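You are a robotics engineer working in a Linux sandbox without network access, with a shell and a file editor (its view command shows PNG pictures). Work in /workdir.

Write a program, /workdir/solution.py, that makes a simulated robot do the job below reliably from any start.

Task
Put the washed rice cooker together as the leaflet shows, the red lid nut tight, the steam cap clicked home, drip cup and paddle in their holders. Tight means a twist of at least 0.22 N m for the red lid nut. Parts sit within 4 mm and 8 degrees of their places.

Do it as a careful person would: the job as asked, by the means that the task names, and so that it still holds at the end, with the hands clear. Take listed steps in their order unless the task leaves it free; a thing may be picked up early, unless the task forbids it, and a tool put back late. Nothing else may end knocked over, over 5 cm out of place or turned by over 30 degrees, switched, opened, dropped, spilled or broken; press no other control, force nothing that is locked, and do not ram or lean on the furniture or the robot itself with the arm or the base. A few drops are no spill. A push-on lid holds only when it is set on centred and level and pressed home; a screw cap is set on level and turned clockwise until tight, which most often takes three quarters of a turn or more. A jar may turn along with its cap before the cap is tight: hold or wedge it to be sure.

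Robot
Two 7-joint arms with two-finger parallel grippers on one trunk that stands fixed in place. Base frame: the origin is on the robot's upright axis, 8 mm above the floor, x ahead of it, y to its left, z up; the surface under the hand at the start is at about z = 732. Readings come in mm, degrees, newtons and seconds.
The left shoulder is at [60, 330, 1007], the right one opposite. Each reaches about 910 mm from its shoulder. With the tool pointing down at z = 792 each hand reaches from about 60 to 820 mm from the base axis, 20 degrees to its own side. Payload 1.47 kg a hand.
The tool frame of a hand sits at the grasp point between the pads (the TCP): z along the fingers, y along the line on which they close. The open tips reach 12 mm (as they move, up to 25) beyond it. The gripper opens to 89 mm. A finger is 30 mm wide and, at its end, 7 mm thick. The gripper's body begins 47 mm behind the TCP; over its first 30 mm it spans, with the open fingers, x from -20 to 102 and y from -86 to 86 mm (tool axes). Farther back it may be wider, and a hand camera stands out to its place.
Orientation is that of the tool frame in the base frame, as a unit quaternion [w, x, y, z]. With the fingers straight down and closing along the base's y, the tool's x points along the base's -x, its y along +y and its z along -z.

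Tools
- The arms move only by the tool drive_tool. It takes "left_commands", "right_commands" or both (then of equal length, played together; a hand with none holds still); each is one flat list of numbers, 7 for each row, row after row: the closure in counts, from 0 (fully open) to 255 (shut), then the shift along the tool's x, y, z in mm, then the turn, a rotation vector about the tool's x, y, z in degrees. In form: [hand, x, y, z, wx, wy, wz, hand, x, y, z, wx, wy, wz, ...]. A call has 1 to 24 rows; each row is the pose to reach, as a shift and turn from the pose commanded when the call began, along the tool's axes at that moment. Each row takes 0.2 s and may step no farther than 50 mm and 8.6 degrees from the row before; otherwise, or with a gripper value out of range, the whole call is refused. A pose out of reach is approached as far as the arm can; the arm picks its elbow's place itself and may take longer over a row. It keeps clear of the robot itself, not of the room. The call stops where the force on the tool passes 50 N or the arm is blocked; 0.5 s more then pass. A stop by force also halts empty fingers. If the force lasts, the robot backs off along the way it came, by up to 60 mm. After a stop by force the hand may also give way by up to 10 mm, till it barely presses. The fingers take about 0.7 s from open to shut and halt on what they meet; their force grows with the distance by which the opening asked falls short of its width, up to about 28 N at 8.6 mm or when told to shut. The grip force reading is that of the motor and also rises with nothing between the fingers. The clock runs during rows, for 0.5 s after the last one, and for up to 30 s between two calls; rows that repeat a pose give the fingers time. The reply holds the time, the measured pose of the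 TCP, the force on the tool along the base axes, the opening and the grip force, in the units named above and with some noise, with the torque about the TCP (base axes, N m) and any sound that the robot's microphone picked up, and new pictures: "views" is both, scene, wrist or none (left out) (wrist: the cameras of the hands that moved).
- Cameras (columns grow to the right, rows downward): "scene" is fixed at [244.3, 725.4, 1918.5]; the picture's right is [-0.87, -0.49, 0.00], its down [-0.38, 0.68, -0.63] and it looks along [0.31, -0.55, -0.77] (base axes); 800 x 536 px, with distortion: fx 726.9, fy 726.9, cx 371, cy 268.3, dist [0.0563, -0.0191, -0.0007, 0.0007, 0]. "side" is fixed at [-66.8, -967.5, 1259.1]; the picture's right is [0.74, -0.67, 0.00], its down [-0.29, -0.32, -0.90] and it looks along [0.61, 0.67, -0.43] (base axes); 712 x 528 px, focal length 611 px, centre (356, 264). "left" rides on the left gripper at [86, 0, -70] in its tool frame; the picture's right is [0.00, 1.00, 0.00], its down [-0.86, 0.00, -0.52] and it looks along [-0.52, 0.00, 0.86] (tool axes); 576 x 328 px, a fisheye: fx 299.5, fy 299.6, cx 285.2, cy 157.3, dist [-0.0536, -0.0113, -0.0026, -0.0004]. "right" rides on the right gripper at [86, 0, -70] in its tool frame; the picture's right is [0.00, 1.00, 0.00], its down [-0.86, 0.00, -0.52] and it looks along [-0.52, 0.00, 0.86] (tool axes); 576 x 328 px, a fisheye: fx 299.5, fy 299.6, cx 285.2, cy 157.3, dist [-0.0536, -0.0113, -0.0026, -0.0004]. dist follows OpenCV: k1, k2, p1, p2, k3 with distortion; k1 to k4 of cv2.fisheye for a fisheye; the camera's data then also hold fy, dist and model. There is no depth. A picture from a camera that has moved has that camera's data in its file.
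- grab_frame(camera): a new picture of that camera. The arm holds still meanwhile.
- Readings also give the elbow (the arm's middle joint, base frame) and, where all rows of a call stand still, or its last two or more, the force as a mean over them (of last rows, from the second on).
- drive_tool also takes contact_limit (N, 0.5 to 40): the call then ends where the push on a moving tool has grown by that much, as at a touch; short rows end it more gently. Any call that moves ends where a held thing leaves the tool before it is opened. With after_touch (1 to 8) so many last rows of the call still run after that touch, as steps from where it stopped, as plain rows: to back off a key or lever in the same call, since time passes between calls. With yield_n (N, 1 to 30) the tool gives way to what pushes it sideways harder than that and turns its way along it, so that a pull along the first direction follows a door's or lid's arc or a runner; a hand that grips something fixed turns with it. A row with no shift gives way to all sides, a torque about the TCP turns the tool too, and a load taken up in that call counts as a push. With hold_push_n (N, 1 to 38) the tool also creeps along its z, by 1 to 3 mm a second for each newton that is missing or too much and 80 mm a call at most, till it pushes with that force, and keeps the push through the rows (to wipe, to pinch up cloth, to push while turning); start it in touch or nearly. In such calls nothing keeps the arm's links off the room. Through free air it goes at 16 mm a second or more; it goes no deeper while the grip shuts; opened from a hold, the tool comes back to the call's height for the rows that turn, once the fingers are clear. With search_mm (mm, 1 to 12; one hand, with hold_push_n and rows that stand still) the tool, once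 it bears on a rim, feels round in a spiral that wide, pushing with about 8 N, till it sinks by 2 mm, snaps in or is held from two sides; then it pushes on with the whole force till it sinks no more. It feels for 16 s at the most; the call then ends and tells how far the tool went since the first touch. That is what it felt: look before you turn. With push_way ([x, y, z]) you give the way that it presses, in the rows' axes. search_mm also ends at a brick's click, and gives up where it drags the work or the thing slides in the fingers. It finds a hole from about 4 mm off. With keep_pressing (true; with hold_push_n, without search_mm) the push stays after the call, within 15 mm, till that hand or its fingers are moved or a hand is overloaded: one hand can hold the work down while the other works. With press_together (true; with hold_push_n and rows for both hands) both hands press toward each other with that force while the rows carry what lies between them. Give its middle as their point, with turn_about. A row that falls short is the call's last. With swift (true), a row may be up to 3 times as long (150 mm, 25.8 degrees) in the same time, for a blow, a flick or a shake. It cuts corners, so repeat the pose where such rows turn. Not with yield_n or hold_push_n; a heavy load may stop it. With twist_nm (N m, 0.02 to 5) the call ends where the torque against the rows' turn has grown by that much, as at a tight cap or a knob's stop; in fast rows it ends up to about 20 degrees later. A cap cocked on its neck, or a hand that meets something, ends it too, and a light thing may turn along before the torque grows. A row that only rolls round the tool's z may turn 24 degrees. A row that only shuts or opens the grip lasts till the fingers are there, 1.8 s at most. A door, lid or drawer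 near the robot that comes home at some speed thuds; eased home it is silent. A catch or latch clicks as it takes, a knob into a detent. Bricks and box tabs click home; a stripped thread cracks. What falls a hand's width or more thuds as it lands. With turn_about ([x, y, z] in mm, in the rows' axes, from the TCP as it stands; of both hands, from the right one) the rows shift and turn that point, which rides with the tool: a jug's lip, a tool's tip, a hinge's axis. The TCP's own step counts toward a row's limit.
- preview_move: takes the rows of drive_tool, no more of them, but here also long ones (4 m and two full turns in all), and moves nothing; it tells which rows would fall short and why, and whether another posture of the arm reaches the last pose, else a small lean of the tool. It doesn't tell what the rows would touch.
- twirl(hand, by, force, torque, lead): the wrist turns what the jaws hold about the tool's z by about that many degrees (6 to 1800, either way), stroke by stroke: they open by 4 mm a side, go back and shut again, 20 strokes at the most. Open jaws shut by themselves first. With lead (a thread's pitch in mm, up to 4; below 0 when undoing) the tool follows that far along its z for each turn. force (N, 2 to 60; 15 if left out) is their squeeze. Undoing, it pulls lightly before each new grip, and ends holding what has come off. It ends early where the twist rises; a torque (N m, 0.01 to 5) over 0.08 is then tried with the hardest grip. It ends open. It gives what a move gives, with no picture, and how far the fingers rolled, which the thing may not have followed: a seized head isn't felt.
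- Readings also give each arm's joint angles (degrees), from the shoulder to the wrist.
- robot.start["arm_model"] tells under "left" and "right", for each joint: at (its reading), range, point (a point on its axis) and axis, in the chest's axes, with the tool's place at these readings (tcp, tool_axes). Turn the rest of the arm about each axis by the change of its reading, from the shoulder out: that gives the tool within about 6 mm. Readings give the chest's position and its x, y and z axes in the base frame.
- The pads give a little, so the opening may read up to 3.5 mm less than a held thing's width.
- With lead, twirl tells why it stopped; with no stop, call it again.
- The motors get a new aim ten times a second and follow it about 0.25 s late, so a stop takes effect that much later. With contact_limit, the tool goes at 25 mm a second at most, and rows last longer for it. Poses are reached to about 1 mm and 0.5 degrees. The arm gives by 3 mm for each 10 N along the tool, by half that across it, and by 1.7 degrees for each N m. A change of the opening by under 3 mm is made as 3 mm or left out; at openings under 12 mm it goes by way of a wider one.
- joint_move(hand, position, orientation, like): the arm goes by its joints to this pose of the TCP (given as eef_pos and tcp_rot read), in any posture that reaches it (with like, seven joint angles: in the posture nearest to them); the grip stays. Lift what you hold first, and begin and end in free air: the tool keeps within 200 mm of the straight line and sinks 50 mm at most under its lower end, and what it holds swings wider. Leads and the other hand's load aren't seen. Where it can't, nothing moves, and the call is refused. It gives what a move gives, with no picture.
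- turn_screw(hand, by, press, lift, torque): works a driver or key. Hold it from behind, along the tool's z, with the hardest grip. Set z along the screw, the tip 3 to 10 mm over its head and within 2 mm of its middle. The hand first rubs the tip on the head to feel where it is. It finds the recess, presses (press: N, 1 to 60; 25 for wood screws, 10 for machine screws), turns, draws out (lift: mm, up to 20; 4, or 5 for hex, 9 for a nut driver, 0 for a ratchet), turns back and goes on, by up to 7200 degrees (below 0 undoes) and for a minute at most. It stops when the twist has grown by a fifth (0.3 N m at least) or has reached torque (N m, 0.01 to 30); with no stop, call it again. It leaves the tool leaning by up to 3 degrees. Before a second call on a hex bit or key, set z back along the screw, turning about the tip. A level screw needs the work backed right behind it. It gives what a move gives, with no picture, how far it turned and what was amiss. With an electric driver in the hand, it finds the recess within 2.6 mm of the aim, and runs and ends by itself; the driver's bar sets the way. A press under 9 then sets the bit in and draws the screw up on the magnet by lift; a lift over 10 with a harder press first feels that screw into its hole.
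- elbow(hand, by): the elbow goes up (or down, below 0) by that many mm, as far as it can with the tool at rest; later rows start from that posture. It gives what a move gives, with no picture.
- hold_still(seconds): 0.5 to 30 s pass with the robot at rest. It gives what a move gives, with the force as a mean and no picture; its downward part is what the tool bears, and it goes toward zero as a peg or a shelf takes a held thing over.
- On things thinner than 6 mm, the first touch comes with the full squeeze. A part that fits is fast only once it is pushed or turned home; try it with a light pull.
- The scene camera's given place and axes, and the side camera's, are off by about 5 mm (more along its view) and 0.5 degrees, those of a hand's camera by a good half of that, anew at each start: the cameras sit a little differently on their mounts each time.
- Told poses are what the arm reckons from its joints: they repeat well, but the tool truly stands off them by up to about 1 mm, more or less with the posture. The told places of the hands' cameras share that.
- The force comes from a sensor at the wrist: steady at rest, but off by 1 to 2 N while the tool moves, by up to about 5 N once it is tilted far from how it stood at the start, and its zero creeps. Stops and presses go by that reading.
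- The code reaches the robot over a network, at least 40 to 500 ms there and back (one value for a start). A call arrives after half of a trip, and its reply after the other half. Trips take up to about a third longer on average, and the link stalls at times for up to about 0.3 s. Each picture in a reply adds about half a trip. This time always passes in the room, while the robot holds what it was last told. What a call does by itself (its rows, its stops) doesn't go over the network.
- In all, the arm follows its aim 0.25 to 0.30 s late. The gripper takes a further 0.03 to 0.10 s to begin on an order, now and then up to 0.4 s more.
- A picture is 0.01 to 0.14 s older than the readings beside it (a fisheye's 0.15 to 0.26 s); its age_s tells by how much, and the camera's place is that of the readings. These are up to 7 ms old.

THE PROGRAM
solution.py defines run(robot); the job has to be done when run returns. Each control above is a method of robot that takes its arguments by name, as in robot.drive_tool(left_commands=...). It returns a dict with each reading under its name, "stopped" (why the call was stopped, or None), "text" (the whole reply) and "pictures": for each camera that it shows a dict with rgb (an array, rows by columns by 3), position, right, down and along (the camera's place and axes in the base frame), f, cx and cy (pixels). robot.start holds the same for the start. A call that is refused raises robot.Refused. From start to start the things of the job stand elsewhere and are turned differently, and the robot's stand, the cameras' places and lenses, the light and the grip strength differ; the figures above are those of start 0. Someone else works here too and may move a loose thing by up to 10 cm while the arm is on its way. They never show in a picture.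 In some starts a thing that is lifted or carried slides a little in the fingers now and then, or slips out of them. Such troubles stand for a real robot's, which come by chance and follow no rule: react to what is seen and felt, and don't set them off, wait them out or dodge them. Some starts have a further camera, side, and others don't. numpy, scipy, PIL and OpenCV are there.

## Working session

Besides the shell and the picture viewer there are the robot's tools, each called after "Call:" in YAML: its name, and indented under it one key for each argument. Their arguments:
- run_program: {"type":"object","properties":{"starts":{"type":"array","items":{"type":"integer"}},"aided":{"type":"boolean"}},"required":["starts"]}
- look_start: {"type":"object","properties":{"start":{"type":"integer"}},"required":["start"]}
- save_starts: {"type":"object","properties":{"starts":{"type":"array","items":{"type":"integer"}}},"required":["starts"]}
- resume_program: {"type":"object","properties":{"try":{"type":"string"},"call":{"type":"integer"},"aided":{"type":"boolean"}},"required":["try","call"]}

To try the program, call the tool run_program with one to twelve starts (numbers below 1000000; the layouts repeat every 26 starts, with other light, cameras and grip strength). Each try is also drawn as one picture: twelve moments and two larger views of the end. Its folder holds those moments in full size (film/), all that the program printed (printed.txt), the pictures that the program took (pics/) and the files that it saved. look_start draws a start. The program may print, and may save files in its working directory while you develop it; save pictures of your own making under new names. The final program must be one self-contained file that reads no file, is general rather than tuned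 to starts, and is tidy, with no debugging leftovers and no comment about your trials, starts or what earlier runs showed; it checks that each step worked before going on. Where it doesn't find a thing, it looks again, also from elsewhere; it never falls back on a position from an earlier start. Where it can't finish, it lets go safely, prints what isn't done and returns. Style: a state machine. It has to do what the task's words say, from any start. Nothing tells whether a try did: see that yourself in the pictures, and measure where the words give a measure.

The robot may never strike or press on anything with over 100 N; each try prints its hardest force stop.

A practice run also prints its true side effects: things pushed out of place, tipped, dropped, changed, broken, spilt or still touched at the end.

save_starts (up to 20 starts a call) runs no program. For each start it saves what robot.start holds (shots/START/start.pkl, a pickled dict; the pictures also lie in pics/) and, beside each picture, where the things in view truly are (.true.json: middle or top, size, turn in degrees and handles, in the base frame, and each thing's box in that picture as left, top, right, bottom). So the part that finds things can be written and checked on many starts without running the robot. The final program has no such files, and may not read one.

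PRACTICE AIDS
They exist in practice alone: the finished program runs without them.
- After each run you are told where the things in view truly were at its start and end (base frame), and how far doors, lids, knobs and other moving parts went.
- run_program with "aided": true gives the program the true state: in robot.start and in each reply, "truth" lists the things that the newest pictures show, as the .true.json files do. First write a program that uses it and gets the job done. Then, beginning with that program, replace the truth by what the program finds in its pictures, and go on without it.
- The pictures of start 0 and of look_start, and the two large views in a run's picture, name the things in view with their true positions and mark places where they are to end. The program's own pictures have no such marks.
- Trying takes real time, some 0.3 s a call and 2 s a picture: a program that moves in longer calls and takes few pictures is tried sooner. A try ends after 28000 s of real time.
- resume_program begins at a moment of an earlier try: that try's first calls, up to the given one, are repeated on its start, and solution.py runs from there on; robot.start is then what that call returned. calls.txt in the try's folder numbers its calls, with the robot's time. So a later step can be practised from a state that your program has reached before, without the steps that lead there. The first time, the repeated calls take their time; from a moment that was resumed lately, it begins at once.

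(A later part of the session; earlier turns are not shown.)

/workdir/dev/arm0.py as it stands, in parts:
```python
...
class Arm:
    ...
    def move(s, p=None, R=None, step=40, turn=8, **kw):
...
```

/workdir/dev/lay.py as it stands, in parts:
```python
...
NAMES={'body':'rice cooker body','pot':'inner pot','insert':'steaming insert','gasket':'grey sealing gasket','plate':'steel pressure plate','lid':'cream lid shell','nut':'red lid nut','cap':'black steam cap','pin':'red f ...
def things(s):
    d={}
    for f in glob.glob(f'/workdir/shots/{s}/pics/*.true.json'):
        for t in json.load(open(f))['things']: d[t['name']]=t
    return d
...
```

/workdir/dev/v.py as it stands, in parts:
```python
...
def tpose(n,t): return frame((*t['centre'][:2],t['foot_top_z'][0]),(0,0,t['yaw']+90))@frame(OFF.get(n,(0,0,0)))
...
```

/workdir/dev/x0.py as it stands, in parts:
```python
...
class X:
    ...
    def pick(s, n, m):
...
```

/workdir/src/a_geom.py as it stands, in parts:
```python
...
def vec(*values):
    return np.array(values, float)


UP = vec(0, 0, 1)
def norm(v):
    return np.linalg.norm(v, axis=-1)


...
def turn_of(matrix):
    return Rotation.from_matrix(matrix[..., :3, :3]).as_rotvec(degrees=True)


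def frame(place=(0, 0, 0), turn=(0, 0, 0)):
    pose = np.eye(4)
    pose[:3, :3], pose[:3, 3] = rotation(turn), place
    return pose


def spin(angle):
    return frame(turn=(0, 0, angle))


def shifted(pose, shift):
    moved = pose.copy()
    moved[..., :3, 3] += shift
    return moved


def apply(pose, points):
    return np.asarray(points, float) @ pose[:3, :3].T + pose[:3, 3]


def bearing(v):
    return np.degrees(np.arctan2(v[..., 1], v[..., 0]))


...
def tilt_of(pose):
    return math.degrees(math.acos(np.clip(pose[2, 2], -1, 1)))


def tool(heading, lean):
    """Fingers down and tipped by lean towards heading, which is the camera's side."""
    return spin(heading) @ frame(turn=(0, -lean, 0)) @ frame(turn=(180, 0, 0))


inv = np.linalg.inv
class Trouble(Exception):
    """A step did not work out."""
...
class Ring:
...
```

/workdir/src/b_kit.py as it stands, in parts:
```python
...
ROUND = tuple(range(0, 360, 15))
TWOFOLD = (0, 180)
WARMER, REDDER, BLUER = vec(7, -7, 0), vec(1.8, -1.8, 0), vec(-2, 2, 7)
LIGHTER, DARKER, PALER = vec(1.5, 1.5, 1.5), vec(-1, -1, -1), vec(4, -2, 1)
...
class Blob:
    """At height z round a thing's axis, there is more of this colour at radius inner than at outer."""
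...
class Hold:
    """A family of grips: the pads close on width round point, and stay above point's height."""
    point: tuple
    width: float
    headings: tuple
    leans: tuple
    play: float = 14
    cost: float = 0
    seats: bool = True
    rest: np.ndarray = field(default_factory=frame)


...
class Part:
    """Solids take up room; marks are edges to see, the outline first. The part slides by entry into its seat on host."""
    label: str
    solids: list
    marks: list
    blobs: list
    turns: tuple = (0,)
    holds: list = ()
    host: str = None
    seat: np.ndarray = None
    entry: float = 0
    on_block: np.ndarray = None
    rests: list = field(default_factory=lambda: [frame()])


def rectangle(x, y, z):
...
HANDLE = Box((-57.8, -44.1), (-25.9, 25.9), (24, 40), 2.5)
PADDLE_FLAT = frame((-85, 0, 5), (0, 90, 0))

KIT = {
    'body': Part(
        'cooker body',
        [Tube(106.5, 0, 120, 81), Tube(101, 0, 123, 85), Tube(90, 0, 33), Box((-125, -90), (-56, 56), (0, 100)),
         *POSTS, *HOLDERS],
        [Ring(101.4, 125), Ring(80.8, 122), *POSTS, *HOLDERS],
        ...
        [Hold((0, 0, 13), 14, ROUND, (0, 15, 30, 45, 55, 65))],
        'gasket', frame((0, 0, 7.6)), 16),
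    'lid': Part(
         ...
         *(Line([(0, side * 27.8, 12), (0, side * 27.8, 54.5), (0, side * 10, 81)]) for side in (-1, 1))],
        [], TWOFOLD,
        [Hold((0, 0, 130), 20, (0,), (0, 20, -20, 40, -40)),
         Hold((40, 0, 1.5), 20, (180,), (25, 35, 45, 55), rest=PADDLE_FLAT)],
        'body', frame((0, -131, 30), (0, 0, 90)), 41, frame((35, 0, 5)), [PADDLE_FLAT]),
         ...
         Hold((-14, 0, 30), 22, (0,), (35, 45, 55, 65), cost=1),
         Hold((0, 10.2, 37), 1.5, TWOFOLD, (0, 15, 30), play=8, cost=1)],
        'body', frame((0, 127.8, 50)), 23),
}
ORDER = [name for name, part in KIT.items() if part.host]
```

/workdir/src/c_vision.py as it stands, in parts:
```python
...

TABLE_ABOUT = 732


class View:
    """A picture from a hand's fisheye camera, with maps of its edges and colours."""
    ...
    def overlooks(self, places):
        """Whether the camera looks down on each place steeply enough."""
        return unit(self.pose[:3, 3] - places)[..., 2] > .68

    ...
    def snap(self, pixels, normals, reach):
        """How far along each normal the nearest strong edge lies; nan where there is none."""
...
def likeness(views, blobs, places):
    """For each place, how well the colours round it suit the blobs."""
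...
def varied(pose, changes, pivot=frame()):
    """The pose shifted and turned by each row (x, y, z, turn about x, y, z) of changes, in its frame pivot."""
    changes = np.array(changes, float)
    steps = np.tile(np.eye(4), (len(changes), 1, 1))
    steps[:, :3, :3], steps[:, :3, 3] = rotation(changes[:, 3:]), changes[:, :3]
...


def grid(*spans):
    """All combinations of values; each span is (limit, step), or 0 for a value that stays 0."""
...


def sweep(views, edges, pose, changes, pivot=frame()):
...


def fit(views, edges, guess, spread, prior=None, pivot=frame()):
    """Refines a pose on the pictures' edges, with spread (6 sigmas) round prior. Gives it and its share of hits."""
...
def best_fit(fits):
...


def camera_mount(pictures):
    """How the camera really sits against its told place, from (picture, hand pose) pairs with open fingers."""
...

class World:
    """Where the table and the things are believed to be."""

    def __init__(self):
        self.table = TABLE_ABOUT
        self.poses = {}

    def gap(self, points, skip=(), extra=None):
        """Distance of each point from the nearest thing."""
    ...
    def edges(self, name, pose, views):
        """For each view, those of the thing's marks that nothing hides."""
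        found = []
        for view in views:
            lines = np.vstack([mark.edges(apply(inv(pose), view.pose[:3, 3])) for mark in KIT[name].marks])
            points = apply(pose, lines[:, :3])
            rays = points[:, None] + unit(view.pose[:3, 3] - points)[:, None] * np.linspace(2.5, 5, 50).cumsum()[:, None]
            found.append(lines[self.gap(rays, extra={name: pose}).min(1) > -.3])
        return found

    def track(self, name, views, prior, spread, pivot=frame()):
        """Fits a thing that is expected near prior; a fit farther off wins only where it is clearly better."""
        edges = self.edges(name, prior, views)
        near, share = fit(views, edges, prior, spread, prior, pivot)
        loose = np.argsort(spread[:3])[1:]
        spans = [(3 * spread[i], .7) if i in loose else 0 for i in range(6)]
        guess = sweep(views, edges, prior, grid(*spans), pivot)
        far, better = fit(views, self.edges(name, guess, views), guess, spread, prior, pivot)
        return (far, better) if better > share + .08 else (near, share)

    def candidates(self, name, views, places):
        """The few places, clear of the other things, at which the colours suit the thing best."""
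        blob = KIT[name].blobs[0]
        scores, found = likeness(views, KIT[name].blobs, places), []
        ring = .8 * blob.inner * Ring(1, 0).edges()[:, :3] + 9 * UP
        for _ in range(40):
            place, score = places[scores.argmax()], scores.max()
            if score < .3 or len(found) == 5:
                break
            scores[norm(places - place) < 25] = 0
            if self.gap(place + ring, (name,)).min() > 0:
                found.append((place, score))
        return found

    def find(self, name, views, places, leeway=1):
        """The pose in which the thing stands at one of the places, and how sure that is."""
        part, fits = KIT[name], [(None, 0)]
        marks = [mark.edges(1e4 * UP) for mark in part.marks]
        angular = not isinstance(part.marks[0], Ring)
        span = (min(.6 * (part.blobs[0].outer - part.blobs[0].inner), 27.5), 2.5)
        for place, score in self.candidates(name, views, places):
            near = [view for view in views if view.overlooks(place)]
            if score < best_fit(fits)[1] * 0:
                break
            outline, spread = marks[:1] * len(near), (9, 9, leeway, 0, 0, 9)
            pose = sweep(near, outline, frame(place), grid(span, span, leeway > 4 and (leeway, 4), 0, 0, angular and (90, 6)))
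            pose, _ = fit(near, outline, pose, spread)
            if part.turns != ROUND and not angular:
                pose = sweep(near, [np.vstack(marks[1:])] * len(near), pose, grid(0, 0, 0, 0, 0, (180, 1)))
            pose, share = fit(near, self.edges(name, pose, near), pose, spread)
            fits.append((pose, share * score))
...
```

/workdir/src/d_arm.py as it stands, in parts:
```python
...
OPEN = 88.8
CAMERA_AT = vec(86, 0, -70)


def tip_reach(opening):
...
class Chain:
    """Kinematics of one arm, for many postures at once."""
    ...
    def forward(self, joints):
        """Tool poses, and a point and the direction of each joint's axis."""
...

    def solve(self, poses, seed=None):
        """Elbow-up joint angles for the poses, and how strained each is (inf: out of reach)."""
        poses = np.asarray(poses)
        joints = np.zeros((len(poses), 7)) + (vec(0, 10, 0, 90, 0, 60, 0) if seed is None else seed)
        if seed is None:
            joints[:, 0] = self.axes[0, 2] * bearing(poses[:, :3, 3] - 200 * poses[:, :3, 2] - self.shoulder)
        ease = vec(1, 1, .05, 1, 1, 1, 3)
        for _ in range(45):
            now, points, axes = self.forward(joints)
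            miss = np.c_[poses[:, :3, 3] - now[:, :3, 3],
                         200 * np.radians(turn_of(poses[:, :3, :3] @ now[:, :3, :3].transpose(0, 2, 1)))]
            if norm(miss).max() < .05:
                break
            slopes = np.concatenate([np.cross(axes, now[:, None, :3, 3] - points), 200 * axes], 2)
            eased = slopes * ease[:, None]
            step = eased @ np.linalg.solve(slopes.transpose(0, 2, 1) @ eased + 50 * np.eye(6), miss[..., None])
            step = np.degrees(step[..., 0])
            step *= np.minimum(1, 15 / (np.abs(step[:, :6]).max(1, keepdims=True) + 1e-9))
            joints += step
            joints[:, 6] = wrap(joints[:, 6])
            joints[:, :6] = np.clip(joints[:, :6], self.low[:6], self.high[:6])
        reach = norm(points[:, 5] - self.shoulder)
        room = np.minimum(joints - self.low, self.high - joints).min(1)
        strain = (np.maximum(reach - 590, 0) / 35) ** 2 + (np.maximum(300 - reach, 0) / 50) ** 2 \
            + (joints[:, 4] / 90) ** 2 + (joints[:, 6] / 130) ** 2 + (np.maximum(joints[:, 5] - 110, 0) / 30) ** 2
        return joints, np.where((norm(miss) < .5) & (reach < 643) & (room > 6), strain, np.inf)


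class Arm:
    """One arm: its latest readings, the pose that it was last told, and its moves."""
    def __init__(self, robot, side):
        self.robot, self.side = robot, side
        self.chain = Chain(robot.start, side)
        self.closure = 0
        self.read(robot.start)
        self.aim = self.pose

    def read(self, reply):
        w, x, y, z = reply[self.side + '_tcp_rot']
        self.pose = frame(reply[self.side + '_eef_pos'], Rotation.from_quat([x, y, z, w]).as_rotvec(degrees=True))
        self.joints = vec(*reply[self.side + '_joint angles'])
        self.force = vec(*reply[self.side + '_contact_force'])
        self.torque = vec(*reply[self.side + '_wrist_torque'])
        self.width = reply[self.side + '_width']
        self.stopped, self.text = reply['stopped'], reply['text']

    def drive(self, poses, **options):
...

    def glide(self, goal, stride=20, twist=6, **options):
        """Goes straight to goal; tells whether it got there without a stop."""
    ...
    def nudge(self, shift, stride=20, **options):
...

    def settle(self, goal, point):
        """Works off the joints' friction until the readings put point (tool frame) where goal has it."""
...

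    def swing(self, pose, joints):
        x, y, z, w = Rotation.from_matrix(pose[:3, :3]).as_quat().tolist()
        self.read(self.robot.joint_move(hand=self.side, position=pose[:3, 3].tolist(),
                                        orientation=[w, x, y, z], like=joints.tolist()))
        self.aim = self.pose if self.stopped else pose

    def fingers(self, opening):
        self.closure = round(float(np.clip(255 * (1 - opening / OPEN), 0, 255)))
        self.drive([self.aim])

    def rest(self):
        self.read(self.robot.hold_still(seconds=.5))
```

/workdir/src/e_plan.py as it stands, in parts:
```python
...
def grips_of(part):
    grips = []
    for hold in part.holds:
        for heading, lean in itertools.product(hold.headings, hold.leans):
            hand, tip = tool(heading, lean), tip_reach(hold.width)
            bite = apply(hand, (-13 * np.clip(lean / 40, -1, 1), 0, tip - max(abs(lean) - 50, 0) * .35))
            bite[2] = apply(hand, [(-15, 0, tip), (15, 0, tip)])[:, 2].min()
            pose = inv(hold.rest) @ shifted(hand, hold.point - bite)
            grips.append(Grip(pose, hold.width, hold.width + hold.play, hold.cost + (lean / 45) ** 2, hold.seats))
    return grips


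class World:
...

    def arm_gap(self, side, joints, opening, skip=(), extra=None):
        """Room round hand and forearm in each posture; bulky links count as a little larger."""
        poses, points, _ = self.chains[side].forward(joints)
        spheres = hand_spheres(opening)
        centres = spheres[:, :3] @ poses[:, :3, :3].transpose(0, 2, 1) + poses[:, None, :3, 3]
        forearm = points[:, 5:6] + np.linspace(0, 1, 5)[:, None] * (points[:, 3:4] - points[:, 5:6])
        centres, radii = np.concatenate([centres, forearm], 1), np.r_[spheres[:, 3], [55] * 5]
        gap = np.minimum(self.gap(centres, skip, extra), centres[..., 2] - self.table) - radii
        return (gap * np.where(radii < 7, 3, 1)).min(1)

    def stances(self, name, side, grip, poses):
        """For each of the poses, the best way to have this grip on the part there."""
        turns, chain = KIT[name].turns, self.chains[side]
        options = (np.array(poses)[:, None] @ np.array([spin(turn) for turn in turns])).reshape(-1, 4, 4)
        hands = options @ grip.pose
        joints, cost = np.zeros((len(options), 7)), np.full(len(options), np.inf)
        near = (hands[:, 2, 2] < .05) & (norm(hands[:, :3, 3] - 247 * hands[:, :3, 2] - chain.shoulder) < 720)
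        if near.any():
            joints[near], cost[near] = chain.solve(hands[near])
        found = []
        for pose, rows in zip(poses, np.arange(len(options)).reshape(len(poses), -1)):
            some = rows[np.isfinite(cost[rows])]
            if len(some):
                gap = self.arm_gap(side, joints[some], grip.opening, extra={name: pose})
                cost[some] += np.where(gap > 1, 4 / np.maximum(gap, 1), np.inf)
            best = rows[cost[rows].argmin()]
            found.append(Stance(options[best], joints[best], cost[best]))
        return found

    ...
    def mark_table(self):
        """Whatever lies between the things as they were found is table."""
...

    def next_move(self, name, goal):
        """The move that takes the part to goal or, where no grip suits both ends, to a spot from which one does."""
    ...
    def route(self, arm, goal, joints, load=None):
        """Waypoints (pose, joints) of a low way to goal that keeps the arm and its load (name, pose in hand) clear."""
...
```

```bash
cd /workdir && python - <<'E'
s=open('/workdir/src/c_vision.py').read()
a=s.index("    def track(self")
s=s[:a]+'''    def track(self, name, views, prior, spread, pivot=frame()):
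        """Fits a thing that is expected near prior; a fit farther off wins only where it is clearly better."""
        edges = self.edges(name, prior, views)
        near, share = fit(views, edges, prior, spread, prior, pivot)
        loosest = np.argsort(spread[:3])[1:]
        guess = sweep(views, edges, prior, grid(*(i in loosest and (3 * spread[i], .7) for i in range(6))), pivot)
        far, better = fit(views, self.edges(name, guess, views), guess, spread, prior, pivot)
        return (far, better) if better > share + .08 else (near, share)

    def places(self, around=(680, -70), reach=(350, 750), height=0):
        return vec(*around[:2], self.table + height) + grid((reach[0], 7), (reach[1], 7), 0)

    def candidates(self, name, views, places):
        """The few places, clear of the other things, at which the colours suit the thing best."""
        blob = KIT[name].blobs[0]
        scores, found = likeness(views, KIT[name].blobs, places), []
        ring = .8 * blob.inner * Ring(1, 0).edges()[:, :3] + min(blob.z, 20) * UP
        for _ in range(40):
            place, score = places[scores.argmax()], scores.max()
            if score < .3 or len(found) == 5:
                break
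            scores[norm(places - place) < 25] = 0
            if self.gap(place + ring, (name,)).min() > 0:
                found.append((place, score))
        return found

    def find(self, name, views, places, leeway=1):
        """The pose in which the thing rests at one of the places, and how sure that is."""
        part, fits = KIT[name], [(None, 0)]
        rest = part.rests[0]
        level, spread = inv(rest), (9, 9, leeway, 0, 0, 9)
        marks = [mark.edges(apply(level, 1e4 * UP)) for mark in part.marks]
        circular = isinstance(part.marks[0], Ring)
        span = (min(.6 * (part.blobs[0].outer - part.blobs[0].inner), 27.5), 2.5)
        changes = grid(span, span, leeway > 4 and (leeway, 4), 0, 0, not circular and (180, 6))
        for place, score in self.candidates(name, views, places):
            if score < best_fit(fits)[1]:
                break
            near = [view for view in views if view.overlooks(place)]
            outline = [marks[0] if circular else np.vstack(marks)] * len(near)
            pose = sweep(near, outline, frame(place) @ rest, changes, level)
            pose, _ = fit(near, outline, pose, spread, pivot=level)
            if circular and part.turns != ROUND:
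                pose = sweep(near, [np.vstack(marks[1:])] * len(near), pose, grid(0, 0, 0, 0, 0, (180, 1)))
            pose, share = fit(near, self.edges(name, pose, near), pose, spread, pivot=level)
            fits.append((pose, share * score))
        return best_fit(fits)

    def find_block(self, views):
        """The block hardly stands out from the table, so it is found from the red pin in it."""
        home = KIT['pin'].on_block
        pin, _ = self.find('pin', views, self.places(height=home[2, 3]))
        if pin is None:
            return None, 0
        near = [view for view in views if view.overlooks(pin[:3, 3])]
        outline = [KIT['block'].marks[0].edges()] * len(near)
        pose = sweep(near, outline, pin @ inv(home), grid((2, 2), (2, 2), 0, 0, 0, (180, 2)), home)
        return fit(near, outline, pose, (9, 9, 1, 0, 0, 9))

    def set_block(self, pose, names):
        self.poses['block'] = pose
        self.poses.update({name: pose @ KIT[name].on_block for name in names})

    def take_stock(self, views):
        """Looks for the things that are not known yet; the first of them also gives the table's height."""
        for name in SEARCH_ORDER:
            if name not in self.poses:
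                pose, merit = self.find_block(views) if name == 'block' else \\
                    self.find(name, views, self.places(), 3 if self.poses else 24)
                if merit > SURE:
                    self.poses[name] = pose
                    self.table = np.median([self.poses[known][2, 3] for known in SEARCH_ORDER if known in self.poses])
                    if name == 'block':
                        self.set_block(pose, ON_BLOCK)
        for name in self.poses.keys() & SEARCH_ORDER:
            self.poses[name][2, 3] = self.table

    def seat_of(self, name):
        part = KIT[name]
        seat = self.poses[part.host] @ part.seat
        if part.points_at:
            return frame(seat[:3, 3], (0, 0, bearing(apply(self.poses['body'], part.points_at) - seat[:3, 3])))
        return seat


'''
s=s.replace("TABLE_ABOUT = 732\n","TABLE_ABOUT = 732\nSURE = .45\n")
open('/workdir/src/c_vision.py','w').write(s)
s=open('/workdir/src/b_kit.py').read()
s=s.replace("    rests: list = field(default_factory=lambda: [frame()])\n","    rests: list = field(default_factory=lambda: [frame()])\n    points_at: tuple = None\n")
s=s.replace("frame((0, 0, 7.6)), 16)","frame((0, 0, 7.6)), 14, points_at=(100, 0, 0))")
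s=s.replace("PADDLE_FLAT = frame((-85, 0, 5), (0, 90, 0))","PADDLE_FLAT = frame((-32, 0, 5), (0, 90, 0))").replace("Hold((40, 0, 1.5)","Hold((93, 0, 1.5)")
s=s.replace("        [], TWOFOLD,","        [Blob(17, 48, 6, WARMER), Blob(17, 48, 6, LIGHTER)], TWOFOLD,")
s=s.replace("""         Hold((0, 10.2, 37), 1.5, TWOFOLD, (0, 15, 30), play=8, cost=1)],""","""         Hold((-10, 0, 28), 22, (-45, -30, -15, 15, 30, 45), (45, 55, 65), play=50, cost=4, seats=False)],""")
s=s.replace("if part.host]\n","""if part.host]
ON_BLOCK = [name for name, part in KIT.items() if part.on_block is not None]
SEARCH_ORDER = ['gasket', 'lid', 'pot', 'body', 'insert', 'plate', 'nut', 'block', 'weight', 'cup']
""")
open('/workdir/src/b_kit.py','w').write(s)

s=open('/workdir/src/d_arm.py').read()
s=s.replace('''    def solve(self, poses, seed=None):
        """Elbow-up joint angles for the poses, and how strained each is (inf: out of reach)."""''','''    def solve(self, poses, seed=None, rise=0):
        """Elbow-up joint angles for the poses, and how strained each is (inf: out of reach, or when raised by rise)."""''')
s=s.replace("reach = norm(points[:, 5] - self.shoulder)","reach = np.maximum(norm(points[:, 5] - self.shoulder), norm(points[:, 5] + rise * UP - self.shoulder))")
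s=s.replace("        self.closure = 0\n","        self.closure, self.heard = 0, ''\n")
s=s.replace("        self.stopped, self.text = reply['stopped'], reply['text']\n","        self.stopped = reply['stopped']\n        self.heard += ' '.join(line for line in reply['text'].splitlines() if 'heard' in line)\n")
a=s.index("    def swing"); b=s.index("    def fingers")
s=s[:a]+'''    def swing(self, pose, joints, splits=3):
        """Goes to pose by the joints, in halves where the robot refuses the whole way."""
        x, y, z, w = Rotation.from_matrix(pose[:3, :3]).as_quat().tolist()
        try:
            self.read(self.robot.joint_move(hand=self.side, position=pose[:3, 3].tolist(),
                                            orientation=[w, x, y, z], like=joints.tolist()))
        except self.robot.Refused:
            if not splits:
                raise
            middle = (self.joints + joints) / 2
            self.swing(self.chain.forward(middle[None])[0][0], middle, splits - 1)
            self.swing(pose, joints, splits - 1)
        self.aim = self.pose if self.stopped else pose
        if self.stopped:
            raise Trouble('the %s arm was stopped on its way: %s' % (self.side, self.stopped))

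'''+s[b:]
open('/workdir/src/d_arm.py','w').write(s)

s=open('/workdir/src/e_plan.py').read()
a=s.index("class World"); b=s.index("    def arm_gap")
s=s[:a]+'''class Planner:
    """Chooses grips, resting spots and ways for the arms."""

    def __init__(self, world, chains):
        self.world, self.chains = world, chains
        self.area = None

'''+s[b:]
s=s.replace("self.gap(","self.world.gap(").replace("self.table","self.world.table").replace("self.poses","self.world.poses")
s=s.replace("chain.solve(hands[near])","chain.solve(hands[near], rise=max(KIT[name].entry + 20, 50))")
s=s.replace("    cost: float\n    seats: bool\n","    cost: float\n    seats: bool\n    failures: int = 0\n")
s=s.replace("hold.cost + (lean / 45) ** 2, hold.seats))","hold.cost + (lean / 45) ** 2 + (not hold.seats) * abs(heading) / 15, hold.seats))")
open('/workdir/src/e_plan.py','w').write(s)
E
cat > src/f_job.py <<'E'
# ---------------------------------------------------------------- the job

ATTEMPTS = 6
TIGHT = .34
PITCH = 1.25
OVERVIEW = {'left': [(140, 45), (140, 20), (400, 20), (400, 45)],
            'right': [(-180, 45), (-180, 20), (-480, 20), (-480, 45)]}
ON_TABLE = (3, 3, .7, 0, 0, 3)
IN_PLACE = (1.5, 1.5, .7, 0, 0, 1)
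IN_HAND = (3, .5, 3, 1.5, 4, 1.5)
PECKS = sorted(grid((3.3, 1.1), (3.3, 1.1), 0, 0, 0, 0), key=lambda peck: math.hypot(*peck))[1:21]
TWISTS = [(0, 0, 0, 0, 0, angle) for angle in (.8, -.8, 1.6, -1.6, 2.4, -2.4)]


class Job:
    """The state machine. Each state is a method that returns the next state."""

    def __init__(self, robot):
        self.robot = robot
        self.arms = {side: Arm(robot, side) for side in ('left', 'right')}
        self.world = World()
        self.planner = Planner(self.world, {side: arm.chain for side, arm in self.arms.items()})
        self.mounts = {}
        self.todo, self.skipped = list(ORDER), []
        self.failures = 0
        self.arm = self.arms['left']
        self.move = self.held = self.goal = None

    def run(self):
        state = self.survey
        while state:
            try:
                state = state()
            except (Trouble, self.robot.Refused) as trouble:
                print('Trouble:', trouble)
                self.failures += 1
                state = self.recover if self.failures < 3 else None

    @property
    def name(self):
        return self.todo[0]

    @property
    def part(self):
        return KIT[self.name]

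    # ------------------------------------------------------------ states

    def survey(self):
        """Looks over the whole table with both hands."""
        views = []
        for side, arm in self.arms.items():
            pictures = []
            for y, lean in OVERVIEW[side]:
                self.travel(arm, shifted(tool(0, lean), (500 + 4 * lean, y, 1080)))
                pictures.append((arm.picture(), arm.pose))
            self.mounts[side], _ = camera_mount(pictures)
            views += [View(picture, hand, arm.width, self.mounts[side]) for picture, hand in pictures]
        self.world.take_stock(views)
        missing = [KIT[name].label for name in KIT if name not in self.world.poses]
        if missing:
            print('not found', missing)
            return None
        self.planner.mark_table()
        return self.plan

    def plan(self):
        if not self.todo:
            return self.finish
        self.move = self.planner.next_move(self.name, self.world.seat_of(self.name))
        self.use(self.move.side)
        return self.approach

    def approach(self):
        """Hovers over the part and sees exactly where it is."""
        arm, pose = self.arm, self.move.pick.pose
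        hand = pose @ self.move.grip.pose
        arm.fingers(OPEN)
        self.travel(arm, shifted(hand, 45 * UP - 25 * hand[:3, 2]), self.move.pick.joints)
        level = inv(pose) @ frame(pose[:3, 3])
        pose, share = self.world.track(self.name, [self.look()], pose, ON_TABLE, level)
        if share < .4:
            return self.search
        self.world.poses[self.name] = pose
        return self.grasp

    def search(self):
        """Looks for a part that is not where it was."""
        last = self.world.poses[self.name][:3, 3]
        self.use('left' if last[1] > 0 else 'right')
        views = []
        for aside in (-70, 70, 0):
            lean = np.interp(last[0], (500, 900), (20, 50))
            self.travel(self.arm, shifted(tool(0, lean), (min(last[0] - 60, 680), last[1] + aside, self.world.table + 290)))
            views.append(self.look())
            if len(views) > 1:
                if self.name in ON_BLOCK:
                    pose, merit = self.world.track(self.name, views, self.world.poses[self.name], ON_TABLE)
                    if merit > SURE:
                        self.world.poses[self.name] = pose
                        raise Trouble('seen from above only')
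                pose, merit = self.world.find(self.name, views, self.world.places(last, (200, 200)))
                if merit > SURE:
                    self.world.poses[self.name] = pose
                    raise Trouble('moved')
        raise Trouble('the %s is not to be seen' % self.part.label)

    def grasp(self):
        arm, grip, pose = self.arm, self.move.grip, self.world.poses[self.name]
        hand = pose @ grip.pose
        arm.fingers(grip.opening)
        arm.reach(shifted(hand, 32 * UP), PAD)
        if arm.sink(shifted(hand, -3 * UP if tilt_of(pose) > 45 else 0), 4):
            if (arm.pose - hand)[2, 3] > 4:
                raise Trouble('the fingers met something on their way to the %s' % self.part.label)
            arm.nudge(1.5 * UP)
        else:
            arm.settle(hand, PAD)
        arm.fingers(0)
        if not grip.width - 4.5 < arm.width < (grip.width + 3 if grip.seats else grip.opening):
            raise Trouble('the fingers did not close on the %s' % self.part.label)
        self.held = inv(arm.pose) @ pose
        arm.nudge((self.part.entry if self.name in ON_BLOCK else 0) * UP + 15 * UP, 5)
        self.check_hold()
        return self.carry

    def carry(self):
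        self.goal = self.move.put.pose
        self.travel(self.arm, self.hand_for(self.goal, self.part.entry * self.move.final + 16), self.move.put.joints)
        self.check_hold()
        return self.align if self.move.final else self.set_down

    def set_down(self):
        """Rests the part on the table for a new grip."""
        self.arm.sink(self.hand_for(self.goal, -8), 3)
        self.world.poses[self.name] = shifted(self.goal, (self.arm.pose @ self.held - self.goal)[:3, 3] * (1, 1, 0))
        self.let_go()
        return self.plan

    def align(self):
        """Sees the part and its seat in one picture, and brings the part over the seat."""
        arm, world = self.arm, self.world
        for _ in range(3):
            view = self.look()
            self.see_held(view)
            for host in ['body'] * bool(self.part.points_at) + [self.part.host]:
                pose, share = world.track(host, [view], world.poses[host], IN_PLACE)
                if share > .5:
                    world.poses[host] = pose
            seats = world.seat_of(self.name) @ np.array([spin(turn) for turn in self.part.turns])
            self.goal = seats[norm(turn_of(inv(world.poses[self.name]) @ seats)).argmin()]
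            if self.part.turns == ROUND:
                self.goal = frame(self.goal[:3, 3], (0, 0, bearing(world.poses[self.name][:3, 0])))
            hover = self.hand_for(self.goal, self.part.entry + 12)
            if norm((hover - arm.pose)[:2, 3]) < 4 and norm(turn_of(inv(hover) @ arm.pose)) < 3:
                break
            arm.glide(hover)
        return self.lower

    def lower(self):
        """Lowers the part into its seat, feeling round for it where the part stays on the rim."""
        arm = self.arm
        arm.reach(self.hand_for(self.goal, self.part.entry + 5), self.held[:3, 3])
        for peck in [(0,) * 6] + TWISTS * bool(self.part.points_at) + PECKS:
            goal = varied(self.goal, [peck])[0]
            if any(peck):
                arm.reach(self.hand_for(goal, self.height() + 3), self.held[:3, 3])
            arm.sink(self.hand_for(goal, -8), 3)
            self.check_hold()
            if self.height() < self.part.entry - 2.5 and self.height() > 2:
                arm.sink(self.hand_for(goal, -10), 7)
            if self.height() < (7.5 if self.name == 'nut' else 4):
                return {'nut': self.tighten, 'cap': self.click}.get(self.name, self.release)
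        raise Trouble('the %s does not go into its seat' % self.part.label)

    def tighten(self):
        """Runs the nut down in long strokes, then tightens it in small steps by the torque reading."""
        arm = self.arm
        for _ in range(9):
            stroke = min(300, arm.joints[6] - arm.chain.low[6] - 15)
            if not arm.screw(stroke, 14, PITCH, twist_nm=.15):
                break
            self.regrip_nut()
        else:
            raise Trouble('the nut does not take')
        idle = self.regrip_nut()
        for _ in range(40):
            arm.screw(2.5, 14, PITCH)
            if arm.torque[2] - idle > TIGHT:
                return self.release
        return self.tighten

    def click(self):
        """Presses the cap until it is heard to snap."""
        arm = self.arm
        arm.heard = ''
        for limit in (26, 36):
            arm.nudge(-16 * UP, 1.5, contact_limit=limit)
            if arm.heard:
                return self.release
        raise Trouble('the cap did not click')

    def release(self):
        """Lets go, and sees whether the part sits where it should."""
        self.world.poses[self.name] = self.goal
        self.let_go()
        pose, share = self.world.track(self.name, [self.look()], self.goal, IN_PLACE)
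        if share > .5:
            self.world.poses[self.name] = pose
        print('The %s is in place.' % self.part.label)
        self.todo.pop(0)
        self.failures = 0
        return self.plan

    def recover(self):
        if self.held is not None and self.arm.width > 3:
            return None
        self.held = None
        self.let_go()
        return self.plan

    def finish(self):
        for arm in self.arms.values():
            self.park(arm)

    # ------------------------------------------------------------ helpers

    def travel(self, arm, goal, seed=None):
        joints, strain = arm.chain.solve([goal], seed)
        if not np.isfinite(strain[0]):
            raise Trouble('a pose is out of the %s arm\'s reach' % arm.side)
        load = (self.name, self.held) if self.held is not None and arm is self.arm else None
        for pose, posture in self.planner.route(arm, goal, joints[0], load):
            arm.swing(pose, posture)

    def park(self, arm):
        outward = np.sign(arm.chain.shoulder[1])
        goal = shifted(tool(20 * outward, 20), (400, 460 * outward, 1080))
        if norm((goal - arm.pose)[:3, 3]) > 10:
            self.travel(arm, goal)

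    def use(self, side):
        """Makes this the working arm, with the other one out of its way."""
        for arm in self.arms.values():
            if arm.side != side:
                self.park(arm)
        self.arm = self.arms[side]

    def look(self):
        return View(self.arm.picture(), self.arm.pose, self.arm.width, self.mounts[self.arm.side])

    def see_held(self, view):
        pose, share = self.world.track(self.name, [view], view.hand @ self.held, IN_HAND, inv(self.held) @ frame(PAD))
        if share > .5:
            self.held = inv(view.hand) @ pose
        self.world.poses[self.name] = view.hand @ self.held

    def hand_for(self, pose, above):
        return shifted(pose, above * UP) @ inv(self.held)

    def height(self):
        """How far the held part is above its goal."""
        return (self.arm.pose @ self.held - self.goal)[2, 3]

    def check_hold(self):
        if self.arm.width < 3:
            raise Trouble('the %s slipped out of the fingers' % self.part.label)

    def let_go(self):
        self.arm.fingers(self.move.grip.opening)
        self.held = None
        self.arm.nudge(48 * UP, 10)

    def regrip_nut(self):
        """Opens, unwinds the wrist by whole flats and shuts again; gives the torque that the open hand reads."""
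        arm = self.arm
        arm.fingers(self.move.grip.opening)
        arm.screw(-60 * ((arm.chain.high[6] - 12 - arm.joints[6]) // 60), 23)
        axis = self.world.poses['body'][:2, 3]
        arm.reach(shifted(tool(bearing(arm.pose[:3, 0]), 0), (*axis, arm.aim[2, 3])), PAD)
        idle = arm.torque[2]
        arm.fingers(0)
        return idle


def run(robot):
    Job(robot).run()
E
python - <<'E'
s=open('/workdir/src/d_arm.py').read()
s=s.replace("CAMERA_AT = vec(86, 0, -70)\n","CAMERA_AT = vec(86, 0, -70)\nPAD = vec(0, 0, 15)\n")
s=s.replace('''    def swing(self''','''    def reach(self, goal, point):
        self.glide(goal)
        self.settle(goal, point)

    def sink(self, goal, limit):
        """Goes straight down to goal's height; tells whether something that bears limit stopped it."""
        for _ in range(4):
            before = self.pose[2, 3]
            if self.nudge((goal - self.pose)[2, 3] * UP, 4, contact_limit=limit):
                return False
            if before - self.pose[2, 3] < 1:
                break
        return True

    def screw(self, angle, twist, pitch=0, **options):
        """Rolls the hand by angle, following a thread; tells whether it got there without a stop."""
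        steps = np.linspace(0, angle, 1 + max(1, math.ceil(abs(angle) / twist)))[1:]
        self.drive([self.aim @ frame((0, 0, pitch * step / 360), (0, 0, step)) for step in steps], **options)
        return not self.stopped

    def swing(self''',1)
a=s.index("    def fingers")
s=s[:a]+'''    def fingers(self, opening):
        closure = round(float(np.clip(255 * (1 - opening / OPEN), 0, 255)))
        if closure != self.closure:
            self.closure = closure
            self.drive([self.aim])

    def picture(self):
        self.read(self.robot.hold_still(seconds=.5))
        return self.robot.grab_frame(camera=self.side)['pictures'][self.side]


'''
open('/workdir/src/d_arm.py','w').write(s)
E
cat > dev/hook.py <<'E'

# ================= dev hook
import pickle as _pk, time as _time, sys as _sys, traceback as _tb
np.set_printoptions(precision=1, suppress=True, linewidth=220)
_NAMES={'body':'rice cooker body','pot':'inner pot','insert':'steaming insert','gasket':'grey sealing gasket','plate':'steel pressure plate','lid':'cream lid shell','nut':'red lid nut','cap':'black steam cap','pin':'red float pin','weight':'pressure weight','paddle':'rice paddle','cup':'drip cup','block':'draining block'}
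_SHORT={v:k for k,v in _NAMES.items()}
_MID={'body':(-8.5,2.5,74.5),'plate':(9.5,0,26.5),'pot':(0,0,56),'insert':(0,0,31),'gasket':(0,0,7),'lid':(0,0,20),'nut':(0,0,12),'cap':(0,0,13),'pin':(0,0,15),'weight':(0,0,13),'paddle':(0,0,82.5),'cup':(0,0,24),'block':(0,0,21)}
class _Rec:
    def __init__(s, robot, save=True):
        s.r=robot; s.Refused=robot.Refused; s.start=robot.start; s.n=0; s.T={}; s.t=0; s.fresh=set()
        s.f=open('log.pkl','wb') if save else None; s.dump(('start',{},dict(robot.start))); s.truth(robot.start)
    def dump(s,x):
        if s.f: _pk.dump(x,s.f); s.f.flush()
    def truth(s,r):
        if 'truth' in r and r.get('pictures'):
            s.fresh={_SHORT.get(t['name']) for t in r['truth']}; s.T.update({_SHORT[t['name']]:t for t in r['truth'] if t['name'] in _SHORT})
    def __getattr__(s,k):
        def f(**kw):
            try: r=getattr(s.r,k)(**kw)
            except s.Refused as e: s.dump((k,kw,str(e))); print('    REFUSED',k,str(e)[:150]); raise
            s.n+=1; s.dump((k,kw,dict(r))); s.truth(r); s.t=r.get('time',s.t)
            side=kw.get('hand') or ('left' if 'left_commands' in kw else 'right')
            if k in('drive_tool','joint_move'):
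                o={a:b for a,b in kw.items() if a in('contact_limit','twist_nm','yield_n','hold_push_n')}
                c=kw.get(side+'_commands')
                print('      .%d'%s.n,side[0],np.array(c[-7:]) if c else 'J %s'%np.round(r[side+'_joint angles']).astype(int),o or '',np.array(r[side+'_eef_pos']),'F',np.array(r[side+'_contact_force']),'T%.2f'%r[side+'_wrist_torque'][2],'w',r[side+'_width'],(r['stopped'] or '')[:70],*[l for l in r['text'].splitlines() if 'heard' in l])
            return r
        return f
def _err(n,pose):
    t=_R.T.get(n)
    if t is None or pose is None: return '-' if pose is None else '@%s'%pose[:3,3]
    per=360/len(KIT[n].turns); e=apply(pose,_MID[n])-t['centre']
    return 'err %s yaw %.1f tilt %.1f/%d%s'%(e,((bearing(pose[:3,0])-t['yaw']-90+per/2)%per-per/2)*(per>20),tilt_of(pose),t['tilt'],'' if n in _R.fresh else ' stale')
def _patch():
    tr,fi=World.track,World.find
    def track(s,n,views,prior,spread,pivot=frame()):
        p,sh=tr(s,n,views,prior,spread,pivot); d=inv(prior@pivot)@p@pivot
        print('   track',_sys._getframe(1).f_code.co_name,n,'%.2f'%sh,'d',d[:3,3],turn_of(d),_err(n,p),'| prior',_err(n,prior)); _LOG.append((_R.n,_sys._getframe(1).f_code.co_name,n,views,prior,spread,pivot,p,sh,dict(s.poses),dict(_R.T),set(_R.fresh))) if _KEEP else 0
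        return p,sh
    def find(s,n,*a,**k):
        p,m=fi(s,n,*a,**k); print('   find',n,'%.2f'%m,_err(n,p)); return p,m
    World.track,World.find=track,find
    import inspect
    for k in _STATES:
        def wrap_(k,f):
            def g(s,*a):
                print('==',k,s.todo[:1],'call',_R.n,'t %.0f'%_R.t,'cpu %.0f'%_time.process_time())
                r=f(s,*a)
                if k=='plan' and s.todo and s.move: m=s.move; print('   move',m.side,'final' if m.final else 'relay','w',m.grip.width,'lean %.0f'%((180-tilt_of(m.grip.pose))*np.sign(m.grip.pose[2,0]+1e-6)),'cost %.1f'%m.cost,m.pick.joints.round(),m.put.joints.round())
                return r
            return g
        if hasattr(Job,k): setattr(Job,k,wrap_(k,getattr(Job,k)))
_STATES='survey look_again plan approach search grasp carry set_down align lower tighten run_down centre click press release check inspect recover put_back give_up finish'.split()
_LOG=[]; _KEEP=False; _ONLY=None
def run(robot, save=True):
    global _R,_J
    _R=_Rec(robot,save); _patch(); _J=Job(_R)
    if _ONLY: _J.todo=list(_ONLY)
    try: _J.run()
    except Exception: print(_tb.format_exc())
    print('END todo',_J.todo,'t',_R.t)
    if save: print('-'*2600)
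E
cat > dev/mk.sh <<'E'
cd /workdir; cat src/a_geom.py src/b_kit.py src/d_arm.py src/c_vision.py src/e_plan.py src/f_job.py > solution.py
if [ "$1" != final ]; then cat dev/hook.py >> solution.py; echo "$1" >> solution.py; fi
python -c "import solution"
E
cat > dev/p1.py <<'E'
from v import *
exec(open('/workdir/src/e_plan.py').read())
def world(s):
    st=pickle.load(open(f'/workdir/shots/{s}/start.pkl','rb')); d=things(s)
    w=World(); p=Planner(w,{k:Chain(st,k) for k in('left','right')})
    w.poses={n:tpose(n,d[k]) for n,k in NAMES.items() if k in d}; w.table=w.poses['body'][2,3]
    if 'block' not in w.poses: w.poses['block']=w.poses['paddle']@frame((-35,0,-5))
    p.mark_table(); return w,p
if __name__=='__main__':
  for s in range(int(sys.argv[1]),int(sys.argv[2])):
    w,p=world(s); o=[]; t=time.time()
    for n in ORDER:
        goal=w.seat_of(n)
        if n in sys.argv[3:] or len(sys.argv)==3:
          o.append(n+':')
          for k in range(3):
            try: m=p.next_move(n,goal)
            except Trouble: o[-1]+='--'; break
            o[-1]+=f'{m.side[0]}{(180-tilt_of(m.grip.pose))*np.sign(m.grip.pose[2,0]+1e-6):.0f}'+(f'w{m.grip.width:.0f}h{bearing(m.grip.pose[:3,1])+90:.0f}' if n=='cup' else '')+f'/{m.cost:.0f}'; w.poses[n]=m.put.pose
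            if m.final: break
            o[-1]+='>'
        w.poses[n]=goal
    print(s,*o,'%.1f'%(time.time()-t))
E
bash dev/mk.sh; (python dev/p1.py 0 13 pot nut paddle cup > /tmp/o1 & python dev/p1.py 13 26 pot nut paddle cup > /tmp/o2; wait; cat /tmp/o1 /tmp/o2)
```

```text
0 pot:l40/4 nut:l0/0>r0/0 paddle:r-65/4 cup:r15w50h90/4 1.3
1 pot:l40/3 nut:-- paddle:l-45/3>r-65/3 cup:r30w22h-0/1>l30w50h90/2 3.7
2 pot:l50/5 nut:r0/1 paddle:l-45/5>r-65/2 cup:r30w22h-0/2>r15w50h90/1 3.8
3 pot:l40/3 nut:r0/2 paddle:l-35/4>r-65/2 cup:r15w50h90/2 1.7
4 pot:l50/3 nut:r0/1 paddle:l-45/5>r-65/2 cup:r15w50h90/2 1.9
5 pot:l30/2 nut:r0/2 paddle:l-35/4>r-65/3 cup:r30w22h-0/2>l30w50h90/2 3.9
6 pot:l40/4 nut:l0/0>r0/1 paddle:l-45/5>r-65/2 cup:r30w22h-0/1>l0w50h90/1 4.0
7 pot:l40/3 nut:r0/0 paddle:l-45/3>r-65/2 cup:r15w50h90/2 2.0
8 pot:l40/3 nut:l0/0>r0/1 paddle:l-35/4>r-65/2 cup:r30w50h90/2>r15w50h90/1 4.4
9 pot:l30/2 nut:-- paddle:l40/3 cup:r30w22h-0/2>l0w50h90/1 3.2
10 pot:l40/3 nut:l0/0>r0/2 paddle:l-35/6>r-65/2 cup:r45w22h-0/2>l30w50h90/2 3.7
11 pot:l40/3 nut:r0/0 paddle:r-65/3 cup:r45w50h90/3>r15w50h90/1 2.4
12 pot:l40/2 nut:l0/0>r0/1 paddle:r-65/3 cup:r30w22h-0/2>r15w50h90/1 3.0
13 pot:l30/2 nut:r0/0 paddle:l-45/3>r-65/3 cup:r30w22h-0/2>r0w50h90/1 3.7
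14 pot:l40/4 nut:-- paddle:l-45/5>r-65/2 cup:r55w22h-45/10>l0w50h90/1 3.9
15 pot:l40/4 nut:l0/2 paddle:l40/3 cup:r55w22h-30/9>l0w50h90/1 3.0
16 pot:l20/2 nut:r0/2 paddle:l-35/4>r-65/3 cup:r45w22h-0/2>l15w50h90/2 3.6
17 pot:l40/4 nut:r20/1>r0/2 paddle:l40/4 cup:r30w22h-0/3>l0w50h90/1 2.6
18 pot:l40/2 nut:l20/1>r0/0 paddle:l-45/3>r-65/2 cup:r30w22h-0/3>r0w50h90/1 3.9
19 pot:l50/4 nut:-- paddle:l-45/4>r-65/2 cup:-- 3.1
20 pot:l30/2 nut:r0/1 paddle:l-45/3>r-65/3 cup:r15w22h0/1>l30w50h90/2 3.4
21 pot:l40/3 nut:-- paddle:l-45/5>r-65/2 cup:r30w22h-0/2>l30w50h90/3 4.0
22 pot:l40/3 nut:l0/0>r0/1 paddle:l-45/3>r-65/2 cup:r30w22h-0/2>r15w50h90/1 3.9
23 pot:l40/4 nut:-- paddle:l-35/6>r-65/2 cup:r30w22h-0/3>l0w50h90/1 3.3
24 pot:l40/2 nut:-- paddle:l-35/4>r-65/3 cup:r45w22h-0/2>l30w50h90/2 3.7
25 pot:l40/2 nut:l0/0>r0/1 paddle:l-45/5>r-65/2 cup:r45w22h-0/2>l15w50h90/2 4.5
```

```bash
cd /workdir && cat > dev/p2.py <<'E'
from p1 import *
for s in (1,9,14,19,21,23,24,15,16,3):
    w,p=world(s); g=grips_of(KIT['nut'])[0]; o=[]
    for k,c in p.chains.items():
        H=np.array([w.poses['body']@frame((0,0,164+r))@g.pose for r in(0,18,30,48)]); q,st=c.solve(H); now,pts,_=c.forward(q)
        o+=[k[0],norm(pts[:,5]-c.shoulder).round(),norm((now-H)[:,:3,3]).round(1),q[0].round()] if norm((now-H)[0,:3,3])<3 else []
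    print(s,*o)
w,p=world(19); c=p.chains['right']; print(c.low,c.high)
for g in grips_of(KIT['cup']):
    if not g.seats:
        H=np.array([w.poses['cup']@g.pose]); q,st=c.solve(H); now,pts,_=c.forward(q)
        if norm((now-H)[0,:3,3])<12: print(bearing(g.pose[:3,1])+90,180-tilt_of(g.pose),norm(pts[:,5]-c.shoulder).round(),norm((now-H)[:,:3,3]).round(1),q.round(),p.arm_gap('right',q,g.opening,('plate','gasket','lid')))
E
python dev/p2.py
```

```text
1 r [640. 645. 649. 648.] [0.  0.  0.1 5.6] [19. 54. -0. 42.  0. 85. 19.]
9 l [638. 643. 647. 648.] [0. 0. 0. 3.] [29. 52. -0. 44.  0. 84. 38.] r [638. 644. 648. 648.] [0. 0. 0. 4.] [29. 52. -0. 44.  0. 84. 20.]
14 r [627. 633. 636. 643.] [0. 0. 0. 0.] [26. 47. -0. 53.  0. 80. 17.]
19 r [635. 640. 644. 649.] [0.  0.  0.  0.5] [10. 50. -0. 47.  0. 83. 21.]
21 r [630. 635. 638. 644.] [0. 0. 0. 0.] [17. 50. -0. 51.  0. 80. 19.]
23 r [642. 648. 649. 647.] [0.  0.  0.9 7.9] [25. 55. -0. 39.  0. 86. 20.]
24 r [642. 647. 649. 647.] [0.  0.  0.7 7.3] [18. 55. -0. 40.  0. 85. 17.]
15 l [613. 618. 621. 627.] [0. 0. 0. 0.] [28. 43. -0. 62.  0. 75. 36.] r [632. 637. 640. 646.] [0. 0. 0. 0.] [31. 50. -0. 49.  0. 80. 23.]
16 r [610. 615. 619. 625.] [0. 0. 0. 0.] [18. 43. -0. 63.  0. 75. 15.]
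3 r [579. 585. 589. 596.] [0. 0. 0. 0.] [ 8. 33. -0. 77.  0. 70. 16.]
[-175. -116. -175.   -3. -175.  -95. -175.] [175. 118. 175. 181. 175. 178. 175.]
-45.00000000000003 45.0 [632.] [0.] [[-16.  70.  -3.  49. -45.  29.  67.]] [22.88]
-45.00000000000003 54.999999999999986 [624.] [0.] [[-15.  68.  -5.  55. -71.  24.  93.]] [30.97]
-45.00000000000003 65.0 [621.] [0.] [[-14.  68.  -5.  57. -96.  28. 117.]] [34.68]
-30.000000000000014 45.0 [618.] [0.] [[-19.  67.  -3.  58. -34.  13.  45.]] [36.64]
-30.000000000000014 54.999999999999986 [618.] [0.] [[-18.  67.  -9.  58. -73.   5.  87.]] [37.36]
-30.000000000000014 65.0 [625.] [0.] [[ -15.   68.  -12.   54. -119.    9.  136.]] [36.89]
-15.000000000000014 45.0 [611.] [0.] [[-21.  66.   1.  62.   5.   7.  -6.]] [36.]
-15.000000000000014 54.999999999999986 [598.] [0.] [[-23.  67.   4.  69.   1. -11.  -5.]] [36.29]
-15.000000000000014 65.0 [599.] [0.] [[-23.  72.   3.  68.  -3. -25.  -1.]] [32.25]
14.999999999999986 45.0 [636.] [0.] [[-26.  71.   3.  46.  45.  32. -69.]] [36.01]
14.999999999999986 54.999999999999986 [627.] [0.] [[-27.  69.   4.  53.  70.  28. -93.]] [36.31]
14.999999999999986 65.0 [623.] [0.] [[ -28.   69.    5.   55.   92.   31. -115.]] [35.65]
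29.999999999999993 45.0 [649.] [11.3] [[-30.  82.   7.  26.  39.  51. -75.]] [38.9]
29.999999999999993 54.999999999999986 [649.] [0.4] [[-30.  87.   4.  21.  55.  51. -85.]] [37.71]
29.999999999999993 65.0 [647.] [0.] [[ -32.   82.    3.   33.   74.   50. -102.]] [36.89]
```

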